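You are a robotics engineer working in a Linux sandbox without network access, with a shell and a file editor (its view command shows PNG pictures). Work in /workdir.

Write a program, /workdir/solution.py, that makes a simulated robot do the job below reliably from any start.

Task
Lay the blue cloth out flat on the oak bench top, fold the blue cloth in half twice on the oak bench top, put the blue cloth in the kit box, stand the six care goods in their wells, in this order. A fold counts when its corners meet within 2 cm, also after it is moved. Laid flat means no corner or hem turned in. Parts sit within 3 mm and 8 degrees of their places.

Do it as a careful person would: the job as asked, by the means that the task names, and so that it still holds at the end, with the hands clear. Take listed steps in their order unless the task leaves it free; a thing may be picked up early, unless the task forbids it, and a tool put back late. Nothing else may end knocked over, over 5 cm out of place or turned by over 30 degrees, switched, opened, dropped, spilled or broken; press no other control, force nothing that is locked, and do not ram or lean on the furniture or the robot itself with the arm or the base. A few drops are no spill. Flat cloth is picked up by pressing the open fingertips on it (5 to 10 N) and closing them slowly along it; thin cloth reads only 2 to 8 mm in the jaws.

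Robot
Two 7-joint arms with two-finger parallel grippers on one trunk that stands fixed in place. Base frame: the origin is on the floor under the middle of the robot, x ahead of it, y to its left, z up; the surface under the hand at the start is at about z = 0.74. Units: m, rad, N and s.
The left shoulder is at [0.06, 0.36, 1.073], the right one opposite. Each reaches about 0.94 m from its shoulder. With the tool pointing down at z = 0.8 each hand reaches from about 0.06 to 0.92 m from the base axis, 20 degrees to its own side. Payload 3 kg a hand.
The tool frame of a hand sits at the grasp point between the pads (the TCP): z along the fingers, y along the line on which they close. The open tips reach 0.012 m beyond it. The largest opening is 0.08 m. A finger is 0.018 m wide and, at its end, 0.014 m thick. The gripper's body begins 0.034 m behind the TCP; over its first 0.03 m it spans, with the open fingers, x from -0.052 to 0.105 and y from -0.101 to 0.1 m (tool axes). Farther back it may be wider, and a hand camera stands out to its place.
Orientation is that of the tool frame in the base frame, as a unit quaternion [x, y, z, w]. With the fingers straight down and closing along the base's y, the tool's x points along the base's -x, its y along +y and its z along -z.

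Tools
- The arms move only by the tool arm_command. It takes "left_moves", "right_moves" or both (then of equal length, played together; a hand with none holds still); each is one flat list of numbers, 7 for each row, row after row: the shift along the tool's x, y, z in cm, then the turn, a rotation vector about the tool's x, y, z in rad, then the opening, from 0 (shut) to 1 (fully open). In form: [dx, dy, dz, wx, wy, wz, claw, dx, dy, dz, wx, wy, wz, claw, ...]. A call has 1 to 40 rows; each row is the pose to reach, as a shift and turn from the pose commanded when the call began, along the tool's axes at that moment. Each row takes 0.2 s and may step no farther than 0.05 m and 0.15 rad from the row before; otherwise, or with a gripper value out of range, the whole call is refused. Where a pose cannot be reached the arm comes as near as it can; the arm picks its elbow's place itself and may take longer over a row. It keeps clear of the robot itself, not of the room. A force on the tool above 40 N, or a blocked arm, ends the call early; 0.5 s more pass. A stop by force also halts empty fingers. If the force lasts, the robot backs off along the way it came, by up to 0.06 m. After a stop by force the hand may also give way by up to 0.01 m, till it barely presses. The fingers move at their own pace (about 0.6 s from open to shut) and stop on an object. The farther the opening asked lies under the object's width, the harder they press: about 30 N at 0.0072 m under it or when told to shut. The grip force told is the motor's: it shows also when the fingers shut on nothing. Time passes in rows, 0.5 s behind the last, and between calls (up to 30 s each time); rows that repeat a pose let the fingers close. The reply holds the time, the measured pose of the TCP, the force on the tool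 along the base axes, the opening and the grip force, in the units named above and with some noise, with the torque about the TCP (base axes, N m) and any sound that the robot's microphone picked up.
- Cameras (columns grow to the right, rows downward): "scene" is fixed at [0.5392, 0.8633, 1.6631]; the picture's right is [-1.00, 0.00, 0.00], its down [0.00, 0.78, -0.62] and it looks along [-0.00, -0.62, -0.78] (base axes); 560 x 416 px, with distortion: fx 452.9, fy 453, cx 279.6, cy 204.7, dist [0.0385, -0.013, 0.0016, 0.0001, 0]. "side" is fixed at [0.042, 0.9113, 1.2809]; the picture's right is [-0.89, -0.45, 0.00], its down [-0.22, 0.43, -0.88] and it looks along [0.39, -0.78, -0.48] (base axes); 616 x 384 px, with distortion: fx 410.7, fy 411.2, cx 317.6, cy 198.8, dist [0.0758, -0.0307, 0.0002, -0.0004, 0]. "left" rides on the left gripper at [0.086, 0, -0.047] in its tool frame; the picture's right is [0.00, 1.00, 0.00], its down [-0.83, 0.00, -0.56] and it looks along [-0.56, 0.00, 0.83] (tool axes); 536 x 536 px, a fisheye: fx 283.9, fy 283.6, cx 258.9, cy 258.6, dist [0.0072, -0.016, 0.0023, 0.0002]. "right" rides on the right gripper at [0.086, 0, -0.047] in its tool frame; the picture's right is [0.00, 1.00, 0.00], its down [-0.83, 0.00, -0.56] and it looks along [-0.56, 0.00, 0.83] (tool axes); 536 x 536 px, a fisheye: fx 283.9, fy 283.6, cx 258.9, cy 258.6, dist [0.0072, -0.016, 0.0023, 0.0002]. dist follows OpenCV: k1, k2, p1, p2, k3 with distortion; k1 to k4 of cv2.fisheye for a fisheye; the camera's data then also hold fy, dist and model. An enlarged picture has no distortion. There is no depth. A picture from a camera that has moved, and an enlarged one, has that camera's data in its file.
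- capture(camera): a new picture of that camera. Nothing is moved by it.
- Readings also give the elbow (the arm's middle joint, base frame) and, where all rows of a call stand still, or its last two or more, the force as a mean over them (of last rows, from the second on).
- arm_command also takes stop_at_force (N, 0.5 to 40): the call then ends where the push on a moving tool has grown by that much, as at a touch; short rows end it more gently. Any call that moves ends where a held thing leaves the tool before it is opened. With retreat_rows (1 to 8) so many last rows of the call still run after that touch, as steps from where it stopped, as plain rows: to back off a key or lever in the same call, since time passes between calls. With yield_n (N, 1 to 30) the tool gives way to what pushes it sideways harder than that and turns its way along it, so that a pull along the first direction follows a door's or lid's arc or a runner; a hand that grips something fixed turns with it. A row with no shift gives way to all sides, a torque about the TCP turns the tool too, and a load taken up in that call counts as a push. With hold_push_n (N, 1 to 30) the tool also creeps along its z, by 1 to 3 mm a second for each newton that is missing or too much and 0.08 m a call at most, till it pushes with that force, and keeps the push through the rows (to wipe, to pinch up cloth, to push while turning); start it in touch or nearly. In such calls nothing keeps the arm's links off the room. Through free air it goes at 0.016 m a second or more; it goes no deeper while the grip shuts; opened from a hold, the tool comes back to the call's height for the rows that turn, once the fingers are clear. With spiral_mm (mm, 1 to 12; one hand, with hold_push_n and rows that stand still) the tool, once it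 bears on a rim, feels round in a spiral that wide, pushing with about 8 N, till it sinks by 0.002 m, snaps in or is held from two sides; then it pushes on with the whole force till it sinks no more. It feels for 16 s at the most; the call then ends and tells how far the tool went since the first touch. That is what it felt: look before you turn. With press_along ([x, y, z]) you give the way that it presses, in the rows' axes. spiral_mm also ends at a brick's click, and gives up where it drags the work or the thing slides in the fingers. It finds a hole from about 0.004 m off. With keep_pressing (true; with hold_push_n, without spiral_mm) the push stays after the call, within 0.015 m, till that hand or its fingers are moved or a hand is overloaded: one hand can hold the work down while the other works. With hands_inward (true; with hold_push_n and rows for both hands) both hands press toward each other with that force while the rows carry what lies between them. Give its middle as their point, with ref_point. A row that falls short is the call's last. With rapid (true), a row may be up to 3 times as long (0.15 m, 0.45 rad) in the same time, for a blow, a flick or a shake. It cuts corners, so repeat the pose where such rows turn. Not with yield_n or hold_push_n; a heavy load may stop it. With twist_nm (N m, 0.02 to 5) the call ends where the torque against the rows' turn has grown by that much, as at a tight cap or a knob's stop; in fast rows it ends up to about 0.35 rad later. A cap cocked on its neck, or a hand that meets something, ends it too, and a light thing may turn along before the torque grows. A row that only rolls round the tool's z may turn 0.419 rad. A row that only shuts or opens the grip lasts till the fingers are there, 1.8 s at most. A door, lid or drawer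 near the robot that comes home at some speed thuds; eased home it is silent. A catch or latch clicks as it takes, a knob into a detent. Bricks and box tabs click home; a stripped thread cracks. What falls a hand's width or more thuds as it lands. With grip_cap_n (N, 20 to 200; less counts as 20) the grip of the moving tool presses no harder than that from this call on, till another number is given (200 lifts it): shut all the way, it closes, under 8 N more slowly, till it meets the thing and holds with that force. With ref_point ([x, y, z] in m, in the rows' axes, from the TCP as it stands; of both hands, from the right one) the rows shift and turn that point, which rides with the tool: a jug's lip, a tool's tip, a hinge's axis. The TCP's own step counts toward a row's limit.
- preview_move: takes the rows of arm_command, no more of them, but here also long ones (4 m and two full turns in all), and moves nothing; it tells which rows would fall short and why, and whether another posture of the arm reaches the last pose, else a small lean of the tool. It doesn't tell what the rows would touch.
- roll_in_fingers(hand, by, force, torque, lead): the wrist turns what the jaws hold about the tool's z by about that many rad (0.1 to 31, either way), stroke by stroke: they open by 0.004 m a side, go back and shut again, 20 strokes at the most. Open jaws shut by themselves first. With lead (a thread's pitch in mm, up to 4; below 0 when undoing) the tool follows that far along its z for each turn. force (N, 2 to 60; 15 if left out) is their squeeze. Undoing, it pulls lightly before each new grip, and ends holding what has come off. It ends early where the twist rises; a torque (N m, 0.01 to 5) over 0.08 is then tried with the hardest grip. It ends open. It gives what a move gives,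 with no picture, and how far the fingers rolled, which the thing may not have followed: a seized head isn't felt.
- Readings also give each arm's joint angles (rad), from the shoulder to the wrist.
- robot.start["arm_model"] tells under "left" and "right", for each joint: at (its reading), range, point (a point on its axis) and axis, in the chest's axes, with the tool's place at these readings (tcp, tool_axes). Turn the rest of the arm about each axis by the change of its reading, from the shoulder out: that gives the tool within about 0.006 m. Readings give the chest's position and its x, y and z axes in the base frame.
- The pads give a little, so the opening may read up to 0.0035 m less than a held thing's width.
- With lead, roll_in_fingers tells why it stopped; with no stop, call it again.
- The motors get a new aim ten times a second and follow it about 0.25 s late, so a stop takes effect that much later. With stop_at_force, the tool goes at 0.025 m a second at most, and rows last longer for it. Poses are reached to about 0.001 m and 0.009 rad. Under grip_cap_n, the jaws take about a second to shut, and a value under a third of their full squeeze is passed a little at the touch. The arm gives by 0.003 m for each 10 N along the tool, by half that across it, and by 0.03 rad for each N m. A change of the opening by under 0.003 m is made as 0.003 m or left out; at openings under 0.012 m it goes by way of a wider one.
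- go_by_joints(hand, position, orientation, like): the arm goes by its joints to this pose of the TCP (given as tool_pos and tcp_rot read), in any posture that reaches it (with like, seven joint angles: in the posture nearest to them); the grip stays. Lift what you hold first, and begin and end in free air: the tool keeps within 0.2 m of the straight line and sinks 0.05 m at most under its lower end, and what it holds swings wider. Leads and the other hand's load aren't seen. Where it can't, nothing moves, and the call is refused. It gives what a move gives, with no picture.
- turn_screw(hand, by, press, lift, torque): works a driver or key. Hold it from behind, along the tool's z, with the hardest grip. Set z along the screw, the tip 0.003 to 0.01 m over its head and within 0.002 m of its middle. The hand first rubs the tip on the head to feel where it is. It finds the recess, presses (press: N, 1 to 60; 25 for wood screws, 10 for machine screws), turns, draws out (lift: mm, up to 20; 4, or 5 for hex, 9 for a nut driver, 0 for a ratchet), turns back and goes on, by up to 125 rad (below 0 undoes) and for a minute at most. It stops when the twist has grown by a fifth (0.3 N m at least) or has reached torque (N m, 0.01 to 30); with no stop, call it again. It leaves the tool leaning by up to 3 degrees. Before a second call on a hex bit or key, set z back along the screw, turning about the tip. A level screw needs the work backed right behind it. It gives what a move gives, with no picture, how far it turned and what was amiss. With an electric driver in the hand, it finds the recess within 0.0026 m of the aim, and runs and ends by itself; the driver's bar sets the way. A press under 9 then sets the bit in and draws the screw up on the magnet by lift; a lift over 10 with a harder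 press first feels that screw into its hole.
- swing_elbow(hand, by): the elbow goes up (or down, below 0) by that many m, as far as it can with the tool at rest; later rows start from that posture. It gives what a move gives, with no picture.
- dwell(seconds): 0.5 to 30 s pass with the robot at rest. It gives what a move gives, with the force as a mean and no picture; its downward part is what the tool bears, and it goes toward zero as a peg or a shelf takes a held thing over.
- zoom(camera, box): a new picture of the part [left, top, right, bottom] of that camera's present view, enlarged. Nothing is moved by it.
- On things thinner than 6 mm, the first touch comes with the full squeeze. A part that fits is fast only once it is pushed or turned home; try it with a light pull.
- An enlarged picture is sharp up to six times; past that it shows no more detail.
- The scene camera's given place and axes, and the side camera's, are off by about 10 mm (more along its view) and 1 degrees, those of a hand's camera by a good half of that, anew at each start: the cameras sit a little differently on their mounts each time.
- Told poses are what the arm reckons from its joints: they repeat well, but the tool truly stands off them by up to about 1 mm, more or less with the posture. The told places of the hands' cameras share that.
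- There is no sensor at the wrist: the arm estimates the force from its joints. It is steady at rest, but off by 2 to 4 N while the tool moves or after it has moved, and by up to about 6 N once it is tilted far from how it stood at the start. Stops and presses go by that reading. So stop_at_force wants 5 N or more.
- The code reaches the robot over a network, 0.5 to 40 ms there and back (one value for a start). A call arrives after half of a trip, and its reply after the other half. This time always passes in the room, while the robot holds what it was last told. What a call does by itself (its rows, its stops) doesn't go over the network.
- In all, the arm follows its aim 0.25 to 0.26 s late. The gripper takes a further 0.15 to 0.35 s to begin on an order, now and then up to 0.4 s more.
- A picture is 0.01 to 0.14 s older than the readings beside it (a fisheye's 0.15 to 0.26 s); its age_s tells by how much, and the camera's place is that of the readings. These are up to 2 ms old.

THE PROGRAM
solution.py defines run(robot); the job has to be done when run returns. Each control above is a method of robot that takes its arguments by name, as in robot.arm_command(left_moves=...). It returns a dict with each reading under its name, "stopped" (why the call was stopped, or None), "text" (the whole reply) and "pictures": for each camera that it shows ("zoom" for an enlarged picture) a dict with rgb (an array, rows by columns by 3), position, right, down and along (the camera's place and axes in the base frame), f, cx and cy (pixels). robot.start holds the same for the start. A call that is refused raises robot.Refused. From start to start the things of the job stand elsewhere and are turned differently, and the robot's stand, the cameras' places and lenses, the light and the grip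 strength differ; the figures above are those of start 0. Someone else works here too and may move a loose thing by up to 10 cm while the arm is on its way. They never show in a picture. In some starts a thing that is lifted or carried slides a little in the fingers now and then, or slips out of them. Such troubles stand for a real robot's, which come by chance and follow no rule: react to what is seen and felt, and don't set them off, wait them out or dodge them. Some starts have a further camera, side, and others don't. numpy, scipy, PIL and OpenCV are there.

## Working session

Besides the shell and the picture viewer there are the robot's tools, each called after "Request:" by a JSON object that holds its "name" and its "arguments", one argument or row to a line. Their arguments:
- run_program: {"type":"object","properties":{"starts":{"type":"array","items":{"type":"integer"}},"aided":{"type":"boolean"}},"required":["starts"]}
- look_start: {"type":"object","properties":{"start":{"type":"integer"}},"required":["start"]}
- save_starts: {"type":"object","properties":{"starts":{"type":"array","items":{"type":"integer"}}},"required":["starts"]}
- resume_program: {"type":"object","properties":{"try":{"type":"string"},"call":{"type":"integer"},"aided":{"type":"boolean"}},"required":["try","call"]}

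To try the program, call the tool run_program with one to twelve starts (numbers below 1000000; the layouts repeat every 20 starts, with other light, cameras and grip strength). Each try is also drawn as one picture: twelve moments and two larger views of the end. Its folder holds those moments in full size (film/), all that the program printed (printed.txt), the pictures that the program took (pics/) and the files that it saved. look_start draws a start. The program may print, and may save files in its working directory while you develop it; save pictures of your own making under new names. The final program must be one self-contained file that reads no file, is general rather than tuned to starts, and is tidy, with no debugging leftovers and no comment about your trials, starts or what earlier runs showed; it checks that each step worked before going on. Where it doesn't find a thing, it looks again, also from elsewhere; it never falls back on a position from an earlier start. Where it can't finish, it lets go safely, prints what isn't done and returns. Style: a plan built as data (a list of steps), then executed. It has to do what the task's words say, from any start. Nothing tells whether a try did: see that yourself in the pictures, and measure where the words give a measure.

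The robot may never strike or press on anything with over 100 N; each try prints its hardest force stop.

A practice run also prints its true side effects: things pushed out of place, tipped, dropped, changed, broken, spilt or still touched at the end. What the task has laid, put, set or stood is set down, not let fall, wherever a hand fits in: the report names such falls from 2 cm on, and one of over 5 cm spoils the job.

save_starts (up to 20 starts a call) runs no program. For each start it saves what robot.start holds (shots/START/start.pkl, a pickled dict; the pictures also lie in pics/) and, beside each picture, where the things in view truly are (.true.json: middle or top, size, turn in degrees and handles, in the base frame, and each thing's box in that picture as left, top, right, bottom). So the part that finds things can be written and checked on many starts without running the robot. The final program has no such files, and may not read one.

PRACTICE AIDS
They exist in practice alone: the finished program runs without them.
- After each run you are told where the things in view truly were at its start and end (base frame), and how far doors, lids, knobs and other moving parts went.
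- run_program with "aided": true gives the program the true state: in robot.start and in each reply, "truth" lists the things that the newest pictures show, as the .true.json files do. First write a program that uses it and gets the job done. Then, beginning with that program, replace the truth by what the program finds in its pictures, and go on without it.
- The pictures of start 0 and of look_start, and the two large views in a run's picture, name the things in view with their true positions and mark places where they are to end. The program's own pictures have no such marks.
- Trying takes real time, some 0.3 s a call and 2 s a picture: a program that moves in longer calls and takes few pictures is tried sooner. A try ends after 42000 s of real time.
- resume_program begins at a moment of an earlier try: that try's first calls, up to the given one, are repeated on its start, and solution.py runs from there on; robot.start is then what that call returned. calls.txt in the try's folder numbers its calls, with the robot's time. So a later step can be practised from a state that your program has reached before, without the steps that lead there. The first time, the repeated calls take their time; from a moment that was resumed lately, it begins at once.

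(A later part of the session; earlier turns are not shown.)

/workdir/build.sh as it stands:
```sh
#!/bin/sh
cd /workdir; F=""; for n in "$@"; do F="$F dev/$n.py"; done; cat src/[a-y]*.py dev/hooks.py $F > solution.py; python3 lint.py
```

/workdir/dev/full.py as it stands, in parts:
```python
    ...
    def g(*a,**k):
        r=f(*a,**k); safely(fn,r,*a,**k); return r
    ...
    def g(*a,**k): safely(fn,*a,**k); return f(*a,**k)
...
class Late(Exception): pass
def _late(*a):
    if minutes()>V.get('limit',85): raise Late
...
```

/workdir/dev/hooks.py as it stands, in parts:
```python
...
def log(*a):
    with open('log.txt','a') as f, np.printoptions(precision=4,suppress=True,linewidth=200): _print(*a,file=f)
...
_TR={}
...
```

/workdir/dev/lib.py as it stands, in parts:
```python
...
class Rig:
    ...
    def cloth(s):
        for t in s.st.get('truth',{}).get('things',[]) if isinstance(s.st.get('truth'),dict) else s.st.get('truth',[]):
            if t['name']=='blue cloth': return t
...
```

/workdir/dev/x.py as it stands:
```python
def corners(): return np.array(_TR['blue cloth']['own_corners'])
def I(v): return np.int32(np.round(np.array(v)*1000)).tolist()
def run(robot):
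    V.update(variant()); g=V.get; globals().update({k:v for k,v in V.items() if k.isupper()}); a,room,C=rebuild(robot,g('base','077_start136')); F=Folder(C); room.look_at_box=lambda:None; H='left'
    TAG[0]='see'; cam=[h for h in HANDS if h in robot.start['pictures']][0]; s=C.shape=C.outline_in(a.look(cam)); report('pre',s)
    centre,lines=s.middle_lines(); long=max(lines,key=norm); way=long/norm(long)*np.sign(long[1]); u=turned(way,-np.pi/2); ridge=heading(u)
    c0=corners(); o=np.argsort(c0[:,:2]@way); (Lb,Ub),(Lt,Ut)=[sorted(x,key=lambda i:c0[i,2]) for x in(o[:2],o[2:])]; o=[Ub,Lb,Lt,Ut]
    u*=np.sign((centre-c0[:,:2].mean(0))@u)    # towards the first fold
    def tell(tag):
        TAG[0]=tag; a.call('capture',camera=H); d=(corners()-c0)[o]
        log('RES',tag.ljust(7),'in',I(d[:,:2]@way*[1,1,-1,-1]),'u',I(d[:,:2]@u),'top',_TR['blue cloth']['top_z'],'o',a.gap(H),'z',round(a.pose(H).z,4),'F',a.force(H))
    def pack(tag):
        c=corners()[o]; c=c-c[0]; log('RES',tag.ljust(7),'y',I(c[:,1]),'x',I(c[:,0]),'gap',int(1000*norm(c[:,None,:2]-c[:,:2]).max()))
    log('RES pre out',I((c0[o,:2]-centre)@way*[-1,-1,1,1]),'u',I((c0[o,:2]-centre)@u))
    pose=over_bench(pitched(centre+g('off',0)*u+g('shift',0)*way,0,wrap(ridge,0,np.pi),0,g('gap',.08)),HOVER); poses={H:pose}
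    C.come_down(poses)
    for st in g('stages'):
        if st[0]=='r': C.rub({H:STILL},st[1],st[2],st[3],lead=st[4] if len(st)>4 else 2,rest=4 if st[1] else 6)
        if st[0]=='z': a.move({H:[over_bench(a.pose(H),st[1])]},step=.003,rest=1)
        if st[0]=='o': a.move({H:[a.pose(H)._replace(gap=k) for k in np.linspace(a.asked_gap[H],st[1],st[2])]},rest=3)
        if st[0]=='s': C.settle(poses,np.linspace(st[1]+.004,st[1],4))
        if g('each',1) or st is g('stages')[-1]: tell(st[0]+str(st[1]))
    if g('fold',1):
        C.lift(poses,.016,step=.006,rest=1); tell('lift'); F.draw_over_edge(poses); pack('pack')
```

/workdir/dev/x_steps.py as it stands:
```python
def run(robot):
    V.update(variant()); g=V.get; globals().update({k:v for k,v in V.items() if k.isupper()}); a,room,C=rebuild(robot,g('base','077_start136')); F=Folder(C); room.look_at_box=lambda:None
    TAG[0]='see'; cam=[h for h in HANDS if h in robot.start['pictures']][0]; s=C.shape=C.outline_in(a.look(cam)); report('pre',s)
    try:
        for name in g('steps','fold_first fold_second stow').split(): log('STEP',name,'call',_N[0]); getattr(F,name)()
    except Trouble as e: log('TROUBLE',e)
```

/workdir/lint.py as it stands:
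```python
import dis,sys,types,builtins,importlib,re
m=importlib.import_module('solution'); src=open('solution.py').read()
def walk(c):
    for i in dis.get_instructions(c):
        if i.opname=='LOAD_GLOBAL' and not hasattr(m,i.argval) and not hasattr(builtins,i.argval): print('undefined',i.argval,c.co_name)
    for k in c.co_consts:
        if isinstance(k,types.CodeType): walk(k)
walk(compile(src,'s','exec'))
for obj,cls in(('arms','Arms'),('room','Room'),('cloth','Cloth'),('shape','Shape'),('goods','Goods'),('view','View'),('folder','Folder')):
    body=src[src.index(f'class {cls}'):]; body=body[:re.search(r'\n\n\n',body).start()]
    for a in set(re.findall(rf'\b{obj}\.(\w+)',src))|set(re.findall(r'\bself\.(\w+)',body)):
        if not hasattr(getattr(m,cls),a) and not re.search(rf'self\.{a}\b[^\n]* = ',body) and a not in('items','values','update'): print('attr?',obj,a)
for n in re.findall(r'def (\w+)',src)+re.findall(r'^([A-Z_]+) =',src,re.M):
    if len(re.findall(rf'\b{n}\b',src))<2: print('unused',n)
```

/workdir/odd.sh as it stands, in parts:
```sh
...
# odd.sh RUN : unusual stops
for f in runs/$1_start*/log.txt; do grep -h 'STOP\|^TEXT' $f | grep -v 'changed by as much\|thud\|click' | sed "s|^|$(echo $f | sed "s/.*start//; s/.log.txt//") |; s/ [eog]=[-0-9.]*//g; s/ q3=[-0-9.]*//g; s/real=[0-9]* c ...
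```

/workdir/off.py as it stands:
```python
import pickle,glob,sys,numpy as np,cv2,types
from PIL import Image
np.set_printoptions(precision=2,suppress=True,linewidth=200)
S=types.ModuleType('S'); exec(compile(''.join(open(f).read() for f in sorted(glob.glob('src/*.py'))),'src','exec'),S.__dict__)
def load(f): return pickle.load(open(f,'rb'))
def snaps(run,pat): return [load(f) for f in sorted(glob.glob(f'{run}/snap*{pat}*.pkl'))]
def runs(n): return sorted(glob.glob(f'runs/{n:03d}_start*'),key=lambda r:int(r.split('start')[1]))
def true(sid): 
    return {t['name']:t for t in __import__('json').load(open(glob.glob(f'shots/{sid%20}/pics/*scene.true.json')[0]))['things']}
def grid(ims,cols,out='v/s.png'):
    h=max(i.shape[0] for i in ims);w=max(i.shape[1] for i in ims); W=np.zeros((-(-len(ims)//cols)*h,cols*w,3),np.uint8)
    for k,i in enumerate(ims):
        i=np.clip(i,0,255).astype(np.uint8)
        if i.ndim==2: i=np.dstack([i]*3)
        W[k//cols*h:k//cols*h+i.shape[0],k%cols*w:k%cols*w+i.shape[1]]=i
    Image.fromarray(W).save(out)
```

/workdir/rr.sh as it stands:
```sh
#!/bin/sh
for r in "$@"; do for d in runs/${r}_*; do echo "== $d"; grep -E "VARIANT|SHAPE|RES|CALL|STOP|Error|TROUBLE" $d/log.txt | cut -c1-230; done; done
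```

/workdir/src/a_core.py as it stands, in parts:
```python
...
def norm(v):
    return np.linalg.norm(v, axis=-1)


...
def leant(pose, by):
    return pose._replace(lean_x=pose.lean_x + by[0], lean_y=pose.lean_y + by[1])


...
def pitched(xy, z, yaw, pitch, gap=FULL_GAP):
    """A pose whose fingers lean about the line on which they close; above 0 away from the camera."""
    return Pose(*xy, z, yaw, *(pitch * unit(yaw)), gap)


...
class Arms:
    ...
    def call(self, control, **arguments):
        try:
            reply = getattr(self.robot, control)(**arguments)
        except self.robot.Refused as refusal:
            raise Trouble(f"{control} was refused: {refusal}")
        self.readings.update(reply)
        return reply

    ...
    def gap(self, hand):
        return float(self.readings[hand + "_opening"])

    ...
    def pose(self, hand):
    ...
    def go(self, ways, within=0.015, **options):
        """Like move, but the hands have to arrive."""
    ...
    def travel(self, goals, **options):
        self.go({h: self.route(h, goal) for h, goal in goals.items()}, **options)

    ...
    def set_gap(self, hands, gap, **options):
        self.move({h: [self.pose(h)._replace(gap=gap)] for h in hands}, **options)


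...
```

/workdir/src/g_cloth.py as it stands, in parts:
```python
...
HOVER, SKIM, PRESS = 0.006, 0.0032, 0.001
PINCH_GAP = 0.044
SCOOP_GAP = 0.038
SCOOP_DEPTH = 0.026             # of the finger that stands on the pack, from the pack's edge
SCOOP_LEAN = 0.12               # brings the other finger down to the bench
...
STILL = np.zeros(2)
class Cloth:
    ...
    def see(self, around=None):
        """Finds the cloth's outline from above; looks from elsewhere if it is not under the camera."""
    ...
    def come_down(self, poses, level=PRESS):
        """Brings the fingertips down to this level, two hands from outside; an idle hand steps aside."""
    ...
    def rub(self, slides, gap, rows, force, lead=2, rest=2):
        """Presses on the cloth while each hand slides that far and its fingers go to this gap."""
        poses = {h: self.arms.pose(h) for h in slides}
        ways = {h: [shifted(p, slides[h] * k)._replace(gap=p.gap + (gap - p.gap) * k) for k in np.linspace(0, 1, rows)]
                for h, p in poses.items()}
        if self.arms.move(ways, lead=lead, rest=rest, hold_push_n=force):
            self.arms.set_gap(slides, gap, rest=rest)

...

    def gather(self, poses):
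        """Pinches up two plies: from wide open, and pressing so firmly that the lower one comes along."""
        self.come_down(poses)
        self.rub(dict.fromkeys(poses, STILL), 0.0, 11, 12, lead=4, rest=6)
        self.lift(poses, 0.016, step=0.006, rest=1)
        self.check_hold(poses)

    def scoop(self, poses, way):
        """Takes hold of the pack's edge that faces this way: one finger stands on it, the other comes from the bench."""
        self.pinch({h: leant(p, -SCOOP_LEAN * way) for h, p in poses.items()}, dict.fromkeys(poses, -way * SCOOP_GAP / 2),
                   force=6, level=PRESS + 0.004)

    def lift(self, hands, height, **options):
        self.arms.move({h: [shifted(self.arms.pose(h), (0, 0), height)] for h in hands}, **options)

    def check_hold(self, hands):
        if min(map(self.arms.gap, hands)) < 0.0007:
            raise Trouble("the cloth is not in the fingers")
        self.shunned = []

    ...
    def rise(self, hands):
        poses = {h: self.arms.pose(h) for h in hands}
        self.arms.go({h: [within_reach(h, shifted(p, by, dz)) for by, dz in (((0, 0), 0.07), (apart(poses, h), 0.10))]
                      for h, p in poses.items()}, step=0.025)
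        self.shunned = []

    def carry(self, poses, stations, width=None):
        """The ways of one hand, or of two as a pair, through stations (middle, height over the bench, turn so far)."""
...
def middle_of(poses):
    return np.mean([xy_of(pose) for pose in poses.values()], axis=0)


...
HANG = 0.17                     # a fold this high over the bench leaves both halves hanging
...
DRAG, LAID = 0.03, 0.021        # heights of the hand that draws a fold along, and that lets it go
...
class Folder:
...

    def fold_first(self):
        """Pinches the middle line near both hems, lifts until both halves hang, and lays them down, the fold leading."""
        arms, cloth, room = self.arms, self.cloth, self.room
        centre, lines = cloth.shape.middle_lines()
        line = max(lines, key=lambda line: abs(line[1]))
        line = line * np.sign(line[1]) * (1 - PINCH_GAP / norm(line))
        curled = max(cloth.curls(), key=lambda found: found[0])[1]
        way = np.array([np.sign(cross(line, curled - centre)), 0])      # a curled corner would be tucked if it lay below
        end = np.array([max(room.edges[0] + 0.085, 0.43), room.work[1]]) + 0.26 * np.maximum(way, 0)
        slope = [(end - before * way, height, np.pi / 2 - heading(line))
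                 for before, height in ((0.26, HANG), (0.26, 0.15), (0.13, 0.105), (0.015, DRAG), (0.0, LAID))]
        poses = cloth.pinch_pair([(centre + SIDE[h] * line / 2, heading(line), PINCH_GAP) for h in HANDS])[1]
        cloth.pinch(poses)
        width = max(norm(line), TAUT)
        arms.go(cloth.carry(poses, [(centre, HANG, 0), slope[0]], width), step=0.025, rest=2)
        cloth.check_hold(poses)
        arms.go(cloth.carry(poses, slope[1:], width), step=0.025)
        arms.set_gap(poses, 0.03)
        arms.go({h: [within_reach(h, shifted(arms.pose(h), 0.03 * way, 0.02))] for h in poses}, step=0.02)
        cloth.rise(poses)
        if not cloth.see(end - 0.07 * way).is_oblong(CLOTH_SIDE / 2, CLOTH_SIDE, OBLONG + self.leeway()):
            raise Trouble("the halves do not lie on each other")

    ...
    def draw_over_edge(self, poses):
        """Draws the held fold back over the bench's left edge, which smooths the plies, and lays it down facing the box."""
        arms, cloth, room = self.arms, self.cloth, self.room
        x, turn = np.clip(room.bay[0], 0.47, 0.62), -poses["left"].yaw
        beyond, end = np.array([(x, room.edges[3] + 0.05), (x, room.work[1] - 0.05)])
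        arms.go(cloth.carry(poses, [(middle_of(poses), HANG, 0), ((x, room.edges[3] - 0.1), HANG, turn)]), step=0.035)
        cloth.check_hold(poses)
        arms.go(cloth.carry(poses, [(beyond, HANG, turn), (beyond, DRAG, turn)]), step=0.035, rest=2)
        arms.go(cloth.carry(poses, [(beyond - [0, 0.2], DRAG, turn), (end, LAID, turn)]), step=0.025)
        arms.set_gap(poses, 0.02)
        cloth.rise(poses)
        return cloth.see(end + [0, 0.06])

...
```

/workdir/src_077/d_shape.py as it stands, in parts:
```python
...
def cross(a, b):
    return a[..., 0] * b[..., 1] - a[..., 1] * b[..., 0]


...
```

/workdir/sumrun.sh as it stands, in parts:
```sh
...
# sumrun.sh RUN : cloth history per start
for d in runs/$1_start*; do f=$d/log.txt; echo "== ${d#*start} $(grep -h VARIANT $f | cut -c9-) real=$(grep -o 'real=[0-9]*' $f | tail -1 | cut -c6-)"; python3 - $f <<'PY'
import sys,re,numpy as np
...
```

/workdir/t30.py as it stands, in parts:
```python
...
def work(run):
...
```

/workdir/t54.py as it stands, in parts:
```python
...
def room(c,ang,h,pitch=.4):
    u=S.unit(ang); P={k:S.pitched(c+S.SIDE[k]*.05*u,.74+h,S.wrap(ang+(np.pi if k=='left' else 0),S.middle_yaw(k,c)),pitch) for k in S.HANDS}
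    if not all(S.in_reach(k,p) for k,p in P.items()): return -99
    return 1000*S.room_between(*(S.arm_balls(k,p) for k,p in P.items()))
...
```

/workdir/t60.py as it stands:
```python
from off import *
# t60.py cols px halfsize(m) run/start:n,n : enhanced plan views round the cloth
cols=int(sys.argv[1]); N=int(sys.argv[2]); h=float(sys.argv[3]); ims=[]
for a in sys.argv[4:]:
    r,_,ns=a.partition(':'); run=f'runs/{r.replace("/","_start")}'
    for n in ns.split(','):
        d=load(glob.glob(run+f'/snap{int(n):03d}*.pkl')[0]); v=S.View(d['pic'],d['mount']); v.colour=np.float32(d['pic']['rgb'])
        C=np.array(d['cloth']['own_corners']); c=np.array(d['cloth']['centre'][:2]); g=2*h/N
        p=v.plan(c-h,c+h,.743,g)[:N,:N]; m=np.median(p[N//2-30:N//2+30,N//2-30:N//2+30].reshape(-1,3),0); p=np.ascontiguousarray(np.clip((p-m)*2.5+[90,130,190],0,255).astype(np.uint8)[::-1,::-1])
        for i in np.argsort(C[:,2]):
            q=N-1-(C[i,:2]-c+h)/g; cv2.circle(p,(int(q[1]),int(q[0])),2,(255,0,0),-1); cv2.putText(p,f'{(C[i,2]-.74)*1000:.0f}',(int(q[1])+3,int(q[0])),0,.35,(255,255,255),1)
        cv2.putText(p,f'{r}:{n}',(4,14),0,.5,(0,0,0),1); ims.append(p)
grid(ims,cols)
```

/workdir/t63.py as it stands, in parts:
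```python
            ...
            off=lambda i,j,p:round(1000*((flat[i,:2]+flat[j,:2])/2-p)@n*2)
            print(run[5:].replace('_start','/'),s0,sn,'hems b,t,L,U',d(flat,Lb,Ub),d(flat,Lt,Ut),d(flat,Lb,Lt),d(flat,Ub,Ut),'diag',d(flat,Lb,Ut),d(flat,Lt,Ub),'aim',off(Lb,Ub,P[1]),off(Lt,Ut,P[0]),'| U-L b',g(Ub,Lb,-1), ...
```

```bash
cd /workdir; python3 - <<'EOF'
p='dev/x.py'; s=open(p).read()
i=s.index("    if g('fold',1):")
s=s[:i]+'''    def held(tag):
        TAG[0]=tag; a.call('capture',camera=H); p=a.pose(H); c=corners()[o]-p[:3]
        log('RES',tag.ljust(7),'len',I(norm(c[:,1:])),'x',I(c[:,0]),'y',I(c[:,1]),'z',I(c[:,2]),'o',a.gap(H),'top',round(_TR['blue cloth']['top_z']-p.z,3))
    if g('fold',1):
        C.lift(poses,g('lift',.016),step=g('step',.006),rest=1); tell('lift')
        if a.asked_gap[H]!=g('hold',0.): a.set_gap(poses,g('hold',0.),rest=3); tell('shut')
        x=np.clip(room.bay[0],.47,.62); turn=-pose.yaw; beyond,end=np.array([(x,room.edges[3]+.05),(x,room.work[1]-.05)])
        a.go(C.carry(poses,[(middle_of(poses),HANG,0),(middle_of(poses),HANG,turn)]),step=.035,rest=3); held('hang')
        if g('fold',1)>1:
            a.go(C.carry(poses,[(beyond,HANG,turn),(beyond,DRAG,turn)]),step=.035,rest=2); held('out')
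            a.go(C.carry(poses,[(beyond-[0,.2],DRAG,turn),(end,LAID,turn)]),step=.025); held('laid')
            a.set_gap(poses,.02); C.rise(poses); C.see(end+[0,.06]); pack('pack')
'''
open(p,'w').write(s)
EOF
./build.sh res full x >/dev/null; echo "stages=[('r',0.,11,12,4)],fold=2" > queue.txt
```

```text
(no output)
```

Request:
{"name": "resume_program", "arguments": {
  "try": "089_start136",
  "call": 82,
  "aided": true
}}

```text
start 136: the program ran to its end; ended at 208 s after 17 calls; force stops 0; side effects: none; picture: runs/093_start136/film.png
truly, at the start (base frame, m): blue cloth middle [0.58, 0.122, 0.759], its own corners [[0.49, 0.161, 0.746], [0.555, 0.113, 0.741], [0.558, 0.06, 0.741], [0.643, 0.226, 0.742]], 28% lying open; oak bench top top [0.64, -0.19, 0.74], turned -90.0 degrees; kit box top [0.55, -0.368, 0.744], turned -90.0 degrees; teal wash bottle middle [0.397, -0.269, 0.775], turned -92.0 degrees; yellow wax stick middle [0.33, -0.369, 0.768], turned 71.0 degrees; pink polish jar middle [0.39, -0.493, 0.761], turned 126.0 degrees; red dusting brush middle [0.488, -0.602, 0.768], turned -29.0 degrees; green silk reel middle [0.382, -0.63, 0.763], turned -2.0 degrees; purple pearl vial middle [0.423, -0.76, 0.765], turned -21.0 degrees; navy kit box middle [0.55, -0.42, 0.753], turned -90.0 degrees
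truly, at the end (base frame, m): blue cloth middle [0.554, 0.074, 0.745], its own corners [[0.49, 0.145, 0.746], [0.494, 0.139, 0.741], [0.502, 0.155, 0.741], [0.49, 0.142, 0.743]], 26% lying open; oak bench top top [0.64, -0.19, 0.74], turned -90.0 degrees; kit box top [0.55, -0.368, 0.744], turned -90.0 degrees; teal wash bottle middle [0.397, -0.269, 0.775], turned -92.0 degrees; yellow wax stick middle [0.33, -0.369, 0.768], turned 71.0 degrees; pink polish jar middle [0.39, -0.493, 0.761], turned 126.0 degrees; red dusting brush middle [0.488, -0.602, 0.768], turned -29.0 degrees; green silk reel middle [0.382, -0.63, 0.763], turned -2.0 degrees; purple pearl vial middle [0.423, -0.76, 0.765], turned -21.0 degrees; navy kit box middle [0.55, -0.42, 0.753], turned -90.0 degrees
```

```bash
cd /workdir; ./rr.sh 093
```

```text
== runs/093_start136
VARIANT stages=[('r',0.,11,12,4)],fold=2
SHAPE pre area 0.495 frame [144 291] miss 15 | open 0.5 top 0.761 [285  12 283   7 288 280] [[4, 144], [-8, -140], [4, -144], [1, 140]]
RES pre out [140, 142, 141, 146] u [-70, -58, -65, -62]
RES r0.0    in [32, 30, 30, 31] u [3, 0, 2, 2] top 0.778 o 0.0074 z 0.7534 F [-1.6 -0.4 11.3]
RES lift    in [29, 27, 28, 29] u [2, -1, 2, 2] top 0.778 o 0.0024 z 0.762 F [-0.7 -1.1 -0.7]
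RES hang    len [136, 145, 132, 134] x [-52, -49, -56, -57] y [-17, 7, 15, 25] z [-135, -145, -132, -132] o 0.0024 top 0.015
RES out     len [135, 144, 131, 133] x [-53, -51, -58, -59] y [-24, -4, 8, 17] z [-133, -144, -131, -132] o 0.0024 top 0.015
RES laid    len [111, 127, 116, 118] x [-56, -48, -60, -59] y [109, 125, 114, 117] z [-20, -20, -18, -15] o 0.0024 top 0.015
SHAPE 0 area 0.259 frame [145 158] miss 20 | open 0.26 top 0.764 [ 8 17 17  4 16  5] [[-4, 0], [0, -6], [8, 10], [-4, -3]]
RES pack    y [0, 16, 3, 6] x [0, 8, -4, -4] gap 17
```

```bash
cd /workdir; python3 - <<'EOF'
p='dev/x.py'; s=open(p).read()
s=s.replace("""            a.go(C.carry(poses,[(beyond-[0,.2],DRAG,turn),(end,LAID,turn)]),step=.025); held('laid')
""","""            w=C.carry(poses,[(beyond-[0,.17],DRAG,turn),(beyond-[0,.27],g('drag',DRAG),turn),(end,g('laid',LAID),turn)])[H]
            a.go({H:[w[0]]+[leant(p,(0,g('lean',0))) for p in w[1:]]},step=.025); held('laid')
            if g('peek'):
                a.travel({'right':pitched((x-.22,end[1]+.0),.83,0.,.75)},within=.06,rest=2); a.call('capture',camera='right')
""")
open(p,'w').write(s)
EOF
./build.sh res full x >/dev/null; echo "stages=[('r',0.,11,12,4)],fold=2,lean=.6,drag=.04,laid=.036" > queue.txt
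```

```text
(no output)
```

Request:
{"name": "resume_program", "arguments": {
  "try": "089_start136",
  "call": 82,
  "aided": true
}}

```text
start 136: the program ran to its end; ended at 207 s after 17 calls; force stops 0; side effects: none; picture: runs/094_start136/film.png
truly, at the start (base frame, m): blue cloth middle [0.58, 0.122, 0.759], its own corners [[0.49, 0.161, 0.746], [0.555, 0.113, 0.741], [0.558, 0.06, 0.741], [0.643, 0.226, 0.742]], 28% lying open; oak bench top top [0.64, -0.19, 0.74], turned -90.0 degrees; kit box top [0.55, -0.368, 0.744], turned -90.0 degrees; teal wash bottle middle [0.397, -0.269, 0.775], turned -92.0 degrees; yellow wax stick middle [0.33, -0.369, 0.768], turned 71.0 degrees; pink polish jar middle [0.39, -0.493, 0.761], turned 126.0 degrees; red dusting brush middle [0.488, -0.602, 0.768], turned -29.0 degrees; green silk reel middle [0.382, -0.63, 0.763], turned -2.0 degrees; purple pearl vial middle [0.423, -0.76, 0.765], turned -21.0 degrees; navy kit box middle [0.55, -0.42, 0.753], turned -90.0 degrees
truly, at the end (base frame, m): blue cloth middle [0.556, 0.082, 0.747], its own corners [[0.491, 0.148, 0.745], [0.511, 0.148, 0.741], [0.502, 0.168, 0.741], [0.492, 0.147, 0.741]], 26% lying open; oak bench top top [0.64, -0.19, 0.74], turned -90.0 degrees; kit box top [0.55, -0.368, 0.744], turned -90.0 degrees; teal wash bottle middle [0.397, -0.269, 0.775], turned -92.0 degrees; yellow wax stick middle [0.33, -0.369, 0.768], turned 71.0 degrees; pink polish jar middle [0.39, -0.493, 0.761], turned 126.0 degrees; red dusting brush middle [0.488, -0.602, 0.768], turned -29.0 degrees; green silk reel middle [0.382, -0.63, 0.763], turned -2.0 degrees; purple pearl vial middle [0.423, -0.76, 0.765], turned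 -21.0 degrees; navy kit box middle [0.55, -0.42, 0.753], turned -90.0 degrees
```

```bash
cd /workdir; ./rr.sh 094
```

```text
== runs/094_start136
VARIANT stages=[('r',0.,11,12,4)],fold=2,lean=.6,drag=.04,laid=.036
SHAPE pre area 0.495 frame [144 291] miss 15 | open 0.5 top 0.761 [285  12 283   7 288 280] [[4, 144], [-8, -140], [4, -144], [1, 140]]
RES pre out [140, 142, 141, 146] u [-70, -58, -65, -62]
RES r0.0    in [35, 30, 34, 37] u [2, -1, 1, 2] top 0.777 o 0.0026 z 0.7535 F [-0.8 -0.3 12.6]
RES lift    in [28, 24, 31, 33] u [19, 4, 0, 0] top 0.783 o 0.0026 z 0.7627 F [-1.2 -1.2 -1. ]
RES hang    len [131, 154, 130, 129] x [-24, -41, -56, -59] y [-42, -4, 0, 9] z [-124, -154, -130, -129] o 0.0026 top 0.013
RES out     len [132, 154, 130, 129] x [-19, -42, -56, -60] y [-38, -7, -3, 6] z [-126, -154, -130, -129] o 0.0026 top 0.013
RES laid    len [123, 142, 122, 122] x [-42, -52, -62, -62] y [118, 138, 117, 119] z [-34, -34, -34, -30] o 0.0026 top 0.01
SHAPE 0 area 0.262 frame [143 166] miss 26 | open 0.26 top 0.768 [20 21 23  4 23 19] [[-8, -5], [12, -5], [3, 15], [-7, -6]]
RES pack    y [0, 20, -1, 0] x [0, -9, -19, -20] gap 23
```

```bash
cd /workdir; echo "stages=[('r',.012,10,12,4)],fold=2,lift=.004,step=.002,lean=.6,drag=.04,laid=.036
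stages=[('r',.012,10,7,4)],fold=2,lift=.008,step=.002,lean=.6,drag=.04,laid=.036" > queue.txt
```

```text
(no output)
```

Request:
{"name": "resume_program", "arguments": {
  "try": "089_start136",
  "call": 82,
  "aided": true
}}

```text
start 136: the program ran to its end; ended at 208 s after 19 calls; force stops 0; side effects: none; picture: runs/095_start136/film.png
truly, at the start (base frame, m): blue cloth middle [0.58, 0.122, 0.759], its own corners [[0.49, 0.161, 0.746], [0.555, 0.113, 0.741], [0.558, 0.06, 0.741], [0.643, 0.226, 0.742]], 28% lying open; oak bench top top [0.64, -0.19, 0.74], turned -90.0 degrees; kit box top [0.55, -0.368, 0.744], turned -90.0 degrees; teal wash bottle middle [0.397, -0.269, 0.775], turned -92.0 degrees; yellow wax stick middle [0.33, -0.369, 0.768], turned 71.0 degrees; pink polish jar middle [0.39, -0.493, 0.761], turned 126.0 degrees; red dusting brush middle [0.488, -0.602, 0.768], turned -29.0 degrees; green silk reel middle [0.382, -0.63, 0.763], turned -2.0 degrees; purple pearl vial middle [0.423, -0.76, 0.765], turned -21.0 degrees; navy kit box middle [0.55, -0.42, 0.753], turned -90.0 degrees
truly, at the end (base frame, m): blue cloth middle [0.558, 0.079, 0.744], its own corners [[0.488, 0.148, 0.746], [0.49, 0.144, 0.741], [0.506, 0.155, 0.741], [0.486, 0.144, 0.741]], 26% lying open; oak bench top top [0.64, -0.19, 0.74], turned -90.0 degrees; kit box top [0.55, -0.368, 0.744], turned -90.0 degrees; teal wash bottle middle [0.397, -0.269, 0.775], turned -92.0 degrees; yellow wax stick middle [0.33, -0.369, 0.768], turned 71.0 degrees; pink polish jar middle [0.39, -0.493, 0.761], turned 126.0 degrees; red dusting brush middle [0.488, -0.602, 0.768], turned -29.0 degrees; green silk reel middle [0.382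, -0.63, 0.763], turned -2.0 degrees; purple pearl vial middle [0.423, -0.76, 0.765], turned -21.0 degrees; navy kit box middle [0.55, -0.42, 0.753], turned -90.0 degrees
```

Request:
{"name": "resume_program", "arguments": {
  "try": "089_start136",
  "call": 82,
  "aided": true
}}

```text
start 136: the program ran to its end; ended at 203 s after 19 calls; force stops 0; side effects: none; picture: runs/096_start136/film.png
truly, at the start (base frame, m): blue cloth middle [0.58, 0.122, 0.759], its own corners [[0.49, 0.161, 0.746], [0.555, 0.113, 0.741], [0.558, 0.06, 0.741], [0.643, 0.226, 0.742]], 28% lying open; oak bench top top [0.64, -0.19, 0.74], turned -90.0 degrees; kit box top [0.55, -0.368, 0.744], turned -90.0 degrees; teal wash bottle middle [0.397, -0.269, 0.775], turned -92.0 degrees; yellow wax stick middle [0.33, -0.369, 0.768], turned 71.0 degrees; pink polish jar middle [0.39, -0.493, 0.761], turned 126.0 degrees; red dusting brush middle [0.488, -0.602, 0.768], turned -29.0 degrees; green silk reel middle [0.382, -0.63, 0.763], turned -2.0 degrees; purple pearl vial middle [0.423, -0.76, 0.765], turned -21.0 degrees; navy kit box middle [0.55, -0.42, 0.753], turned -90.0 degrees
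truly, at the end (base frame, m): blue cloth middle [0.557, 0.081, 0.744], its own corners [[0.493, 0.151, 0.747], [0.483, 0.14, 0.741], [0.507, 0.163, 0.741], [0.495, 0.15, 0.742]], 27% lying open; oak bench top top [0.64, -0.19, 0.74], turned -90.0 degrees; kit box top [0.55, -0.368, 0.744], turned -90.0 degrees; teal wash bottle middle [0.397, -0.269, 0.775], turned -92.0 degrees; yellow wax stick middle [0.33, -0.369, 0.768], turned 71.0 degrees; pink polish jar middle [0.39, -0.493, 0.761], turned 126.0 degrees; red dusting brush middle [0.488, -0.602, 0.768], turned -29.0 degrees; green silk reel middle [0.382, -0.63, 0.763], turned -2.0 degrees; purple pearl vial middle [0.423, -0.76, 0.765], turned -21.0 degrees; navy kit box middle [0.55, -0.42, 0.753], turned -90.0 degrees
```

```bash
cd /workdir; ./rr.sh 095 096
```

```text
== runs/095_start136
VARIANT stages=[('r',.012,10,12,4)],fold=2,lift=.004,step=.002,lean=.6,drag=.04,laid=.036
SHAPE pre area 0.496 frame [144 291] miss 15 | open 0.5 top 0.761 [285  12 283   7 288 280] [[4, 144], [-8, -140], [4, -144], [1, 140]]
RES pre out [140, 143, 140, 145] u [-71, -59, -66, -63]
RES r0.012  in [31, 30, 30, 32] u [1, 0, 3, 3] top 0.773 o 0.0106 z 0.7535 F [ 0.5  0.2 11.9]
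RES lift    in [29, 29, 29, 31] u [0, -2, 3, 2] top 0.772 o 0.0113 z 0.7539 F [ 0.6 -0.4  3.4]
RES shut    in [30, 28, 29, 32] u [2, -1, 3, 2] top 0.768 o 0.0029 z 0.7539 F [-1.3  0.1  3.7]
RES hang    len [139, 142, 132, 132] x [-35, -37, -52, -56] y [-34, -12, -6, 10] z [-134, -141, -131, -131] o 0.0026 top 0.015
RES out     len [140, 142, 132, 132] x [-30, -32, -47, -54] y [-37, -15, -10, 5] z [-135, -141, -132, -132] o 0.0026 top 0.014
RES laid    len [120, 130, 120, 122] x [-63, -47, -67, -65] y [114, 125, 114, 118] z [-35, -35, -35, -30] o 0.0026 top 0.012
SHAPE 0 area 0.259 frame [145 152] miss 11 | open 0.26 top 0.764 [ 6 19 22  6 19  4] [[-5, 0], [-3, -4], [14, 7], [-7, -4]]
RES pack    y [0, 11, 0, 4] x [0, 16, -4, -2] gap 22
== runs/096_start136
VARIANT stages=[('r',.012,10,7,4)],fold=2,lift=.008,step=.002,lean=.6,drag=.04,laid=.036
SHAPE pre area 0.495 frame [144 291] miss 15 | open 0.5 top 0.761 [285  12 283   7 288 280] [[4, 144], [-8, -140], [4, -144], [1, 140]]
RES pre out [140, 143, 140, 145] u [-71, -59, -66, -63]
RES r0.012  in [31, 25, 29, 30] u [0, -1, 1, 1] top 0.775 o 0.012 z 0.7538 F [-1.  -0.1  6.3]
RES lift    in [27, 21, 24, 24] u [-1, -1, 1, 0] top 0.771 o 0.0125 z 0.7586 F [ 0.2 -0.6 -2.4]
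RES shut    in [28, 22, 26, 26] u [0, 0, 1, 1] top 0.777 o 0.0024 z 0.7589 F [ 0.2 -0.8 -2. ]
RES hang    len [132, 143, 135, 135] x [-65, -49, -49, -52] y [-17, -3, 15, 25] z [-131, -143, -134, -132] o 0.0024 top 0.012
RES out     len [133, 143, 135, 134] x [-65, -49, -51, -55] y [-20, -5, 10, 21] z [-131, -143, -134, -132] o 0.0024 top 0.012
RES laid    len [116, 138, 125, 125] x [-69, -46, -58, -59] y [111, 134, 121, 122] z [-36, -36, -34, -30] o 0.0024 top 0.015
SHAPE 0 area 0.267 frame [147 159] miss 16 | open 0.27 top 0.765 [16 33 17  5 19 15] [[-2, 0], [-12, -11], [12, 12], [0, -1]]
RES pack    y [0, 23, 10, 11] x [0, 24, 12, 10] gap 33
```

```bash
cd /workdir; python3 t63.py 061 065 077 089 | sed 's/hems b,t,L,U//; s/z Lb,Lt,Ub,Ut/z/' | cut -c1-150
```

```text
061/80 32 33  279 285 283 284 diag 397 403 aim 0 5 | U-L b [-1, 8] t [-1, 3] L,U 287 285 z [5, 2, 4, 2]
061/81 51 52  282 281 281 272 diag 390 399 aim -4 -8 | U-L b [-2, 3] t [-13, 0] L,U 284 269 z [1, 2, 5, 19]
061/82 32 33  276 283 281 277 diag 401 389 aim -6 3 | U-L b [-12, -5] t [-1, 1] L,U 286 274 z [1, 1, 22, 1]
061/83 25 26  280 284 285 284 diag 401 399 aim 1 3 | U-L b [-2, 1] t [1, 4] L,U 285 284 z [11, 2, 11, 1]
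061/83 41 42  286 283 285 288 diag 404 404 aim 1 4 | U-L b [0, 5] t [0, 3] L,U 287 287 z [1, 3, 1, 1]
061/84 26 27  283 275 281 285 diag 406 389 aim 4 5 | U-L b [-8, 3] t [36, 32] L,U 257 285 z [9, 16, 1, 1]
061/85 36 37  278 280 280 277 diag 399 389 aim -8 0 | U-L b [-6, -5] t [-1, 5] L,U 284 278 z [3, 2, 18, 1]
061/86 21 22  285 275 286 285 diag 399 401 aim 0 -1 | U-L b [-2, 0] t [-3, 2] L,U 287 282 z [3, 4, 1, 1]
061/87 26 27  279 283 282 276 diag 400 392 aim 2 2 | U-L b [-8, 5] t [4, 5] L,U 283 279 z [1, 2, 1, 1]
061/87 40 41  278 280 283 284 diag 396 400 aim 4 -1 | U-L b [7, 6] t [-11, 18] L,U 286 282 z [12, 4, 4, 9]
061/88 28 29  285 285 281 280 diag 403 397 aim 1 -5 | U-L b [-9, 6] t [3, 2] L,U 285 279 z [1, 1, 4, 6]
061/88 43 44  281 283 283 284 diag 400 400 aim 4 -1 | U-L b [9, -12] t [-7, 4] L,U 281 283 z [5, 1, 1, 1]
061/89 25 26  281 286 284 285 diag 396 408 aim 2 4 | U-L b [5, 4] t [-8, 5] L,U 287 284 z [11, 1, 5, 1]
061/89 41 42  281 280 282 284 diag 398 400 aim 3 5 | U-L b [1, 6] t [0, 7] L,U 283 284 z [7, 1, 3, 1]
061/90 26 27  275 280 280 287 diag 386 407 aim 8 6 | U-L b [4, 3] t [-5, 4] L,U 287 286 z [17, 5, 1, 1]
061/92 42 43  282 287 281 283 diag 396 405 aim 0 0 | U-L b [2, 0] t [-1, 3] L,U 284 285 z [12, 1, 7, 1]
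065/100 53 54  281 280 286 285 diag 398 403 aim -4 -8 | U-L b [2, 7] t [-5, 4] L,U 286 283 z [1, 1, 1, 10]
065/101 28 29  285 283 287 285 diag 406 400 aim 3 -1 | U-L b [-1, 0] t [-1, 5] L,U 286 284 z [5, 4, 5, 2]
065/102 23 24  279 284 287 279 diag 407 392 aim -2 2 | U-L b [-11, 0] t [3, 3] L,U 287 279 z [3, 4, 1, 1]
065/102 42 43  281 280 285 279 diag 398 398 aim 0 2 | U-L b [-4, 8] t [-6, 6] L,U 286 277 z [1, 5, 5, 9]
065/103 41 42  282 279 279 281 diag 391 402 aim 0 -1 | U-L b [10, 3] t [-4, 0] L,U 277 283 z [1, 1, 4, 9]
065/108 38 39  285 282 282 283 diag 400 401 aim -5 2 | U-L b [2, 0] t [-4, 3] L,U 285 284 z [4, 10, 4, 1]
065/111 52 53  281 273 286 280 diag 391 401 aim -2 -4 | U-L b [1, 5] t [-8, 0] L,U 288 281 z [1, 5, 1, 12]
065/113 27 28  280 276 276 279 diag 384 401 aim 1 -4 | U-L b [12, -3] t [-11, 3] L,U 278 279 z [5, 1, 2, 14]
065/117 30 31  283 285 286 285 diag 402 404 aim -3 2 | U-L b [10, 25] t [4, 4] L,U 270 283 z [4, 4, 5, 1]
065/119 21 22  284 286 286 281 diag 395 409 aim -1 -2 | U-L b [5, 4] t [-11, 5] L,U 288 283 z [4, 3, 4, 1]
065/119 37 38  284 279 282 281 diag 399 397 aim 0 -7 | U-L b [-2, 4] t [-5, 2] L,U 287 280 z [5, 4, 1, 12]
077/120 30 31  281 285 279 283 diag 401 397 aim 2 2 | U-L b [-5, 6] t [4, 2] L,U 284 282 z [4, 1, 1, 3]
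077/122 25 26  281 285 286 282 diag 405 397 aim -6 5 | U-L b [-8, 3] t [0, 2] L,U 289 281 z [8, 3, 6, 1]
077/124 34 35  282 278 276 282 diag 402 388 aim 1 2 | U-L b [5, 8] t [28, 50] L,U 250 283 z [5, 19, 1, 7]
077/124 51 52  283 278 279 285 diag 402 394 aim -2 6 | U-L b [2, 4] t [-1, 6] L,U 286 287 z [1, 18, 3, 4]
077/126 24 25  283 284 286 280 diag 402 400 aim -4 -6 | U-L b [-6, 2] t [-5, 5] L,U 288 277 z [6, 1, 2, 2]
077/126 36 37  285 280 283 282 diag 400 399 aim -4 -6 | U-L b [-5, 4] t [0, 4] L,U 287 282 z [1, 6, 2, 3]
077/129 24 25  271 279 287 264 diag 388 391 aim -5 -9 | U-L b [-6, 8] t [-16, 5] L,U 288 267 z [1, 4, 10, 14]
077/129 35 36  285 285 284 286 diag 404 402 aim -4 -1 | U-L b [0, 2] t [0, 6] L,U 285 286 z [1, 1, 7, 1]
077/130 23 24  281 283 280 283 diag 391 406 aim -3 0 | U-L b [10, -16] t [-13, -1] L,U 280 277 z [4, 1, 10, 1]
077/130 42 43  283 281 283 285 diag 398 403 aim 0 -1 | U-L b [1, 3] t [-3, 5] L,U 286 284 z [7, 1, 4, 5]
077/132 26 27  282 282 286 283 diag 405 396 aim -5 -1 | U-L b [-4, 1] t [2, 0] L,U 288 287 z [4, 1, 1, 1]
077/134 30 31  270 283 286 269 diag 393 391 aim -10 2 | U-L b [-12, 4] t [-7, 2] L,U 283 265 z [1, 4, 1, 8]
077/135 23 24  284 273 278 280 diag 398 390 aim -3 1 | U-L b [-9, 5] t [37, 15] L,U 255 283 z [4, 18, 7, 12]
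077/135 33 34  278 277 278 274 diag 398 385 aim -7 0 | U-L b [-15, 3] t [26, 9] L,U 267 278 z [1, 16, 11, 8]
077/136 17 18  276 279 285 278 diag 393 398 aim 2 3 | U-L b [2, 3] t [-8, 14] L,U 287 281 z [4, 3, 1, 3]
077/138 26 27  287 281 286 283 diag 406 398 aim 5 2 | U-L b [-6, 3] t [3, 3] L,U 285 282 z [5, 3, 1, 2]
077/138 39 40  281 285 285 284 diag 397 406 aim 2 1 | U-L b [5, 2] t [-8, 7] L,U 287 284 z [1, 4, 1, 1]
```

```bash
cd /workdir; python3 - <<'EOF'
p='src/g_cloth.py'; s=open(p).read()
old=s[s.index('    def gather(self, poses):'):s.index('    def scoop(self, poses, way):')]
s=s.replace(old,'''    def gather(self, poses):
        """Pinches up two plies: from wide open, pressing so firmly that the lower one comes along, and less to shut."""
        self.come_down(poses)
        self.rub(dict.fromkeys(poses, STILL), 0.012, 10, GATHER, lead=4, rest=4)
        self.lift(poses, 0.0003 * GATHER, step=0.002, rest=1)
        self.arms.set_gap(poses, 0.0, rest=3)
        self.lift(poses, 0.016, step=0.006, rest=1)
        self.check_hold(poses)

''')
s=s.replace('''PINCH_GAP = 0.044
SCOOP_GAP''','''PINCH_GAP = 0.044
GATHER = 14
SCOOP_GAP''')
old=s[s.index('        curled = max(cloth.curls()'):s.index('        end = np.array([max(room.edges[0] + 0.085')]
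s=s.replace(old,'''        way = self.lower_side(line)
        centre = centre - 0.002 * way       # the half that lies below loses a little in the bend
''')
s=s.replace('''    def fold_first(self):''','''    def lower_side(self, line):
        """Which half of the flat cloth is to lie below: the one with the shorter hem, unless a curled corner would be tucked."""
        shape, curls = self.cloth.shape, self.cloth.curls()

        def risk(side):
            a, b = (corner.xy for corner in shape.corners if side * cross(corner.xy - shape.centre, line) > 0)
            curl = max(height for height, xy in curls if side * cross(xy - shape.centre, line) > 0)
            return norm(a - b) + 3 * max(curl - 0.008, 0)

        return np.array([min((-1, 1), key=risk), 0])

    def fold_first(self):''')
old=s[s.index('        x, turn = np.clip(room.bay[0]'):s.index('        arms.set_gap(poses, 0.02)\n        cloth.rise(poses)\n        return cloth.see(end')]
s=s.replace(old,'''        lanes = sorted(np.arange(max(room.edges[0] + 0.11, 0.47), 0.7, 0.02), key=lambda x: abs(x - 0.54))
        others = room.bystanders[room.bystanders[:, 1] > room.work[1] - 0.15, 0]
        x, turn = max(lanes, key=lambda x: np.abs(others - x).min(initial=0.13)), -poses["left"].yaw
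        beyond, end = np.array([(x, room.edges[3] + 0.05), (x, room.work[1] - 0.01)])
        arms.go(cloth.carry(poses, [(middle_of(poses), HANG, 0), (beyond - [0, 0.15], HANG, turn)]), step=0.035)
        cloth.check_hold(poses)
        arms.go(cloth.carry(poses, [(beyond, HANG, turn), (beyond, DRAG, turn)]), step=0.035, rest=2)
        over, *laying = cloth.carry(poses, [(beyond - [0, 0.17], DRAG, turn), (beyond - [0, 0.27], 0.04, turn),
                                            (end, 0.036, turn)])["left"]
        arms.go({"left": [over] + [pose._replace(lean_y=0.55) for pose in laying]}, step=0.025)
''')
open(p,'w').write(s)
EOF
sed -i 's/^def _late(\*a):/def _way(r,s,l): log("WAY",r)\nafter(Folder,"lower_side",_way)\ndef _late(*a):/' dev/full.py
cp dev/x.py dev/x_gather.py; cp dev/x_steps.py dev/x.py; ./build.sh res full x; echo "base='077_start136'" > queue.txt
```

```text
attr? room min
attr? goods get
unused start_id
unused thing
```

Request:
{"name": "resume_program", "arguments": {
  "try": "077_start136",
  "call": 67,
  "aided": true
}}

```text
start 136: the program ran to its end; ended at 170 s after 15 calls; force stops 0; side effects: none; picture: runs/097_start136/film.png
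truly, at the start (base frame, m): blue cloth middle [0.58, 0.122, 0.759], its own corners [[0.49, 0.161, 0.746], [0.555, 0.113, 0.741], [0.558, 0.06, 0.741], [0.643, 0.226, 0.742]], 28% lying open; oak bench top top [0.64, -0.19, 0.74], turned -90.0 degrees; kit box top [0.55, -0.368, 0.744], turned -90.0 degrees; teal wash bottle middle [0.397, -0.269, 0.775], turned -92.0 degrees; yellow wax stick middle [0.33, -0.369, 0.768], turned 71.0 degrees; pink polish jar middle [0.39, -0.493, 0.761], turned 126.0 degrees; red dusting brush middle [0.488, -0.602, 0.768], turned -29.0 degrees; green silk reel middle [0.382, -0.63, 0.763], turned -2.0 degrees; purple pearl vial middle [0.423, -0.76, 0.765], turned -21.0 degrees; navy kit box middle [0.55, -0.42, 0.753], turned -90.0 degrees
truly, at the end (base frame, m): blue cloth middle [0.631, 0.081, 0.742], its own corners [[0.577, 0.231, 0.746], [0.562, -0.055, 0.745], [0.573, -0.066, 0.745], [0.549, 0.214, 0.741]], 53% lying open; oak bench top top [0.64, -0.19, 0.74], turned -90.0 degrees; kit box top [0.55, -0.368, 0.744], turned -90.0 degrees; teal wash bottle middle [0.397, -0.269, 0.775], turned -92.0 degrees; yellow wax stick middle [0.33, -0.369, 0.768], turned 71.0 degrees; pink polish jar middle [0.39, -0.493, 0.761], turned 126.0 degrees; red dusting brush middle [0.488, -0.602, 0.768], turned -29.0 degrees; green silk reel middle [0.382, -0.63, 0.763], turned -2.0 degrees; purple pearl vial middle [0.423, -0.76, 0.765], turned -21.0 degrees; navy kit box middle [0.55, -0.42, 0.753], turned -90.0 degrees; purple seed bead jar middle [0.925, 0.13, 0.782], turned -81.0 degrees
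```

```bash
cd /workdir; grep -v "^#" runs/097_start136/log.txt | cut -c1-200
```

```text
VARIANT base='077_start136'
SHAPE pre area 0.949 frame [286 287] miss 12 [283 274 274 275] [393 389] tips [1, -3, 5, 2] | open 0.95 top 0.753 [285 276 277 278 397 392] [[-151, 132], [-125, -152], [150, -128], [127, 149]]
STEP fold_first call 1
CURLS [(4, 4), (-9, 1), (3, 3), (0, 3)]
WAY [1 0]
DOWN [array([ 0.554 ,  0.222 ,  0.758 , -1.4792]), array([ 0.5755, -0.0118,  0.758 ,  1.6624])]
hold {'left': 0.0019, 'right': 0.0019}
hold {'left': 0.0019, 'right': 0.0019}
SHAPE f1 area 0.52 frame [154 299] miss 17 | open 0.53 top 0.754 [286  15 281  33 297 269] [[12, 150], [-3, -136], [8, -147], [-16, 133]]
TROUBLE the halves do not lie on each other
```

```bash
cd /workdir; python3 t60.py 3 500 0.19 097/136:1,4 089/136:4; grep "^#.*n=" runs/097_start136/log.txt | sed 's/ [eg]=[-0-9.]*//g; s/ q3=[-0-9.]*//g; s/real=[0-9]* //' | cut -c1-260
```

```text
#2  n=10  clk=141.6 L=[0.571, 0.3675, 0.9349, -1.5693, 0.0003, -0.4478] F=[-1.4, 0.9, -2.9] o=0.0799 R=[0.5709, -0.1563, 0.9348, 1.5708, -0.0043, 0.455] F=[-2.0, -1.1, -0.1] o=0.0799
#5  n=9  clk=144.4 L=[0.5533, 0.2224, 0.7697, -1.4789, -0.007, -0.0017] F=[-1.0, -0.6, -1.2] o=0.0439 R=[0.576, -0.0122, 0.7688, 1.6627, 0.0003, -0.0056] F=[-0.5, -1.9, -0.8] o=0.0439
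#6  n=5  clk=146.0 L=[0.5548, 0.2217, 0.7537, -1.4789, 0.0013, 0.0015] F=[-0.7, -0.6, 0.7] o=0.0439 R=[0.575, -0.0114, 0.7533, 1.6614, -0.0044, 0.004] F=[0.2, -1.6, 2.0] o=0.0439
#7  n=17 {'hold_push_n': 7} clk=155.5 L=[0.5547, 0.2213, 0.7536, -1.4789, 0.004, 0.0044] F=[-2.7, 0.2, 7.0] o=0.005 R=[0.5761, -0.0107, 0.7532, 1.6599, 0.0054, 0.0059] F=[-2.5, -0.4, 6.9] o=0.0019
#8  n=1  clk=156.7 L=[0.5539, 0.2219, 0.7802, -1.4789, 0.003, -0.0027] F=[-0.5, 0.0, -2.3] o=0.0019 R=[0.5753, -0.0117, 0.7788, 1.6599, -0.0001, 0.0028] F=[-0.4, -2.4, 0.4] o=0.0019
#9  n=14  clk=160.1 L=[0.4297, 0.2005, 0.9102, -1.5708, 0.0014, 0.0071] F=[-0.7, -0.9, -0.5] o=0.0019 R=[0.43, -0.0406, 0.9102, 1.5765, -0.0028, -0.0] F=[-1.1, 0.7, 2.4] o=0.0019
#10  n=14  clk=163.4 L=[0.6902, 0.1992, 0.761, -1.5722, 0.0028, -0.0] F=[-0.4, -1.1, -1.1] o=0.0019 R=[0.6904, -0.0413, 0.762, 1.568, 0.0057, 0.0056] F=[-1.8, -3.6, 1.6] o=0.0019
#11  n=1  clk=164.5 L=[0.6902, 0.1994, 0.7608, -1.5722, 0.0028, -0.0] F=[-0.6, -0.6, -1.1] o=0.03 R=[0.6903, -0.0416, 0.7616, 1.568, 0.0057, 0.0028] F=[-1.8, -1.9, 1.4] o=0.03
#12  n=2  clk=165.5 L=[0.7204, 0.1996, 0.7808, -1.5736, -0.0028, 0.0] F=[-0.9, -1.2, -1.1] o=0.03 R=[0.7202, -0.0412, 0.7808, 1.568, 0.0042, 0.0042] F=[-1.2, 2.6, 0.6] o=0.03
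#13  n=5  clk=167.0 L=[0.7202, 0.2288, 0.8806, -1.5708, 0.0, -0.0028] F=[-0.6, 0.4, -1.3] o=0.03 R=[0.7203, -0.071, 0.8808, 1.568, 0.0057, 0.0056] F=[-0.8, -1.5, 2.2] o=0.03
#14  n=10  clk=169.7 L=[0.6186, 0.0033, 1.0405, -1.5708, 0.0029, 0.4536] F=[0.3, -1.2, 0.4] o=0.0797 R=[0.5798, -0.359, 0.9619, 1.568, -0.0014, 0.0014] F=[-0.9, 0.0, 1.1] o=0.0797
```

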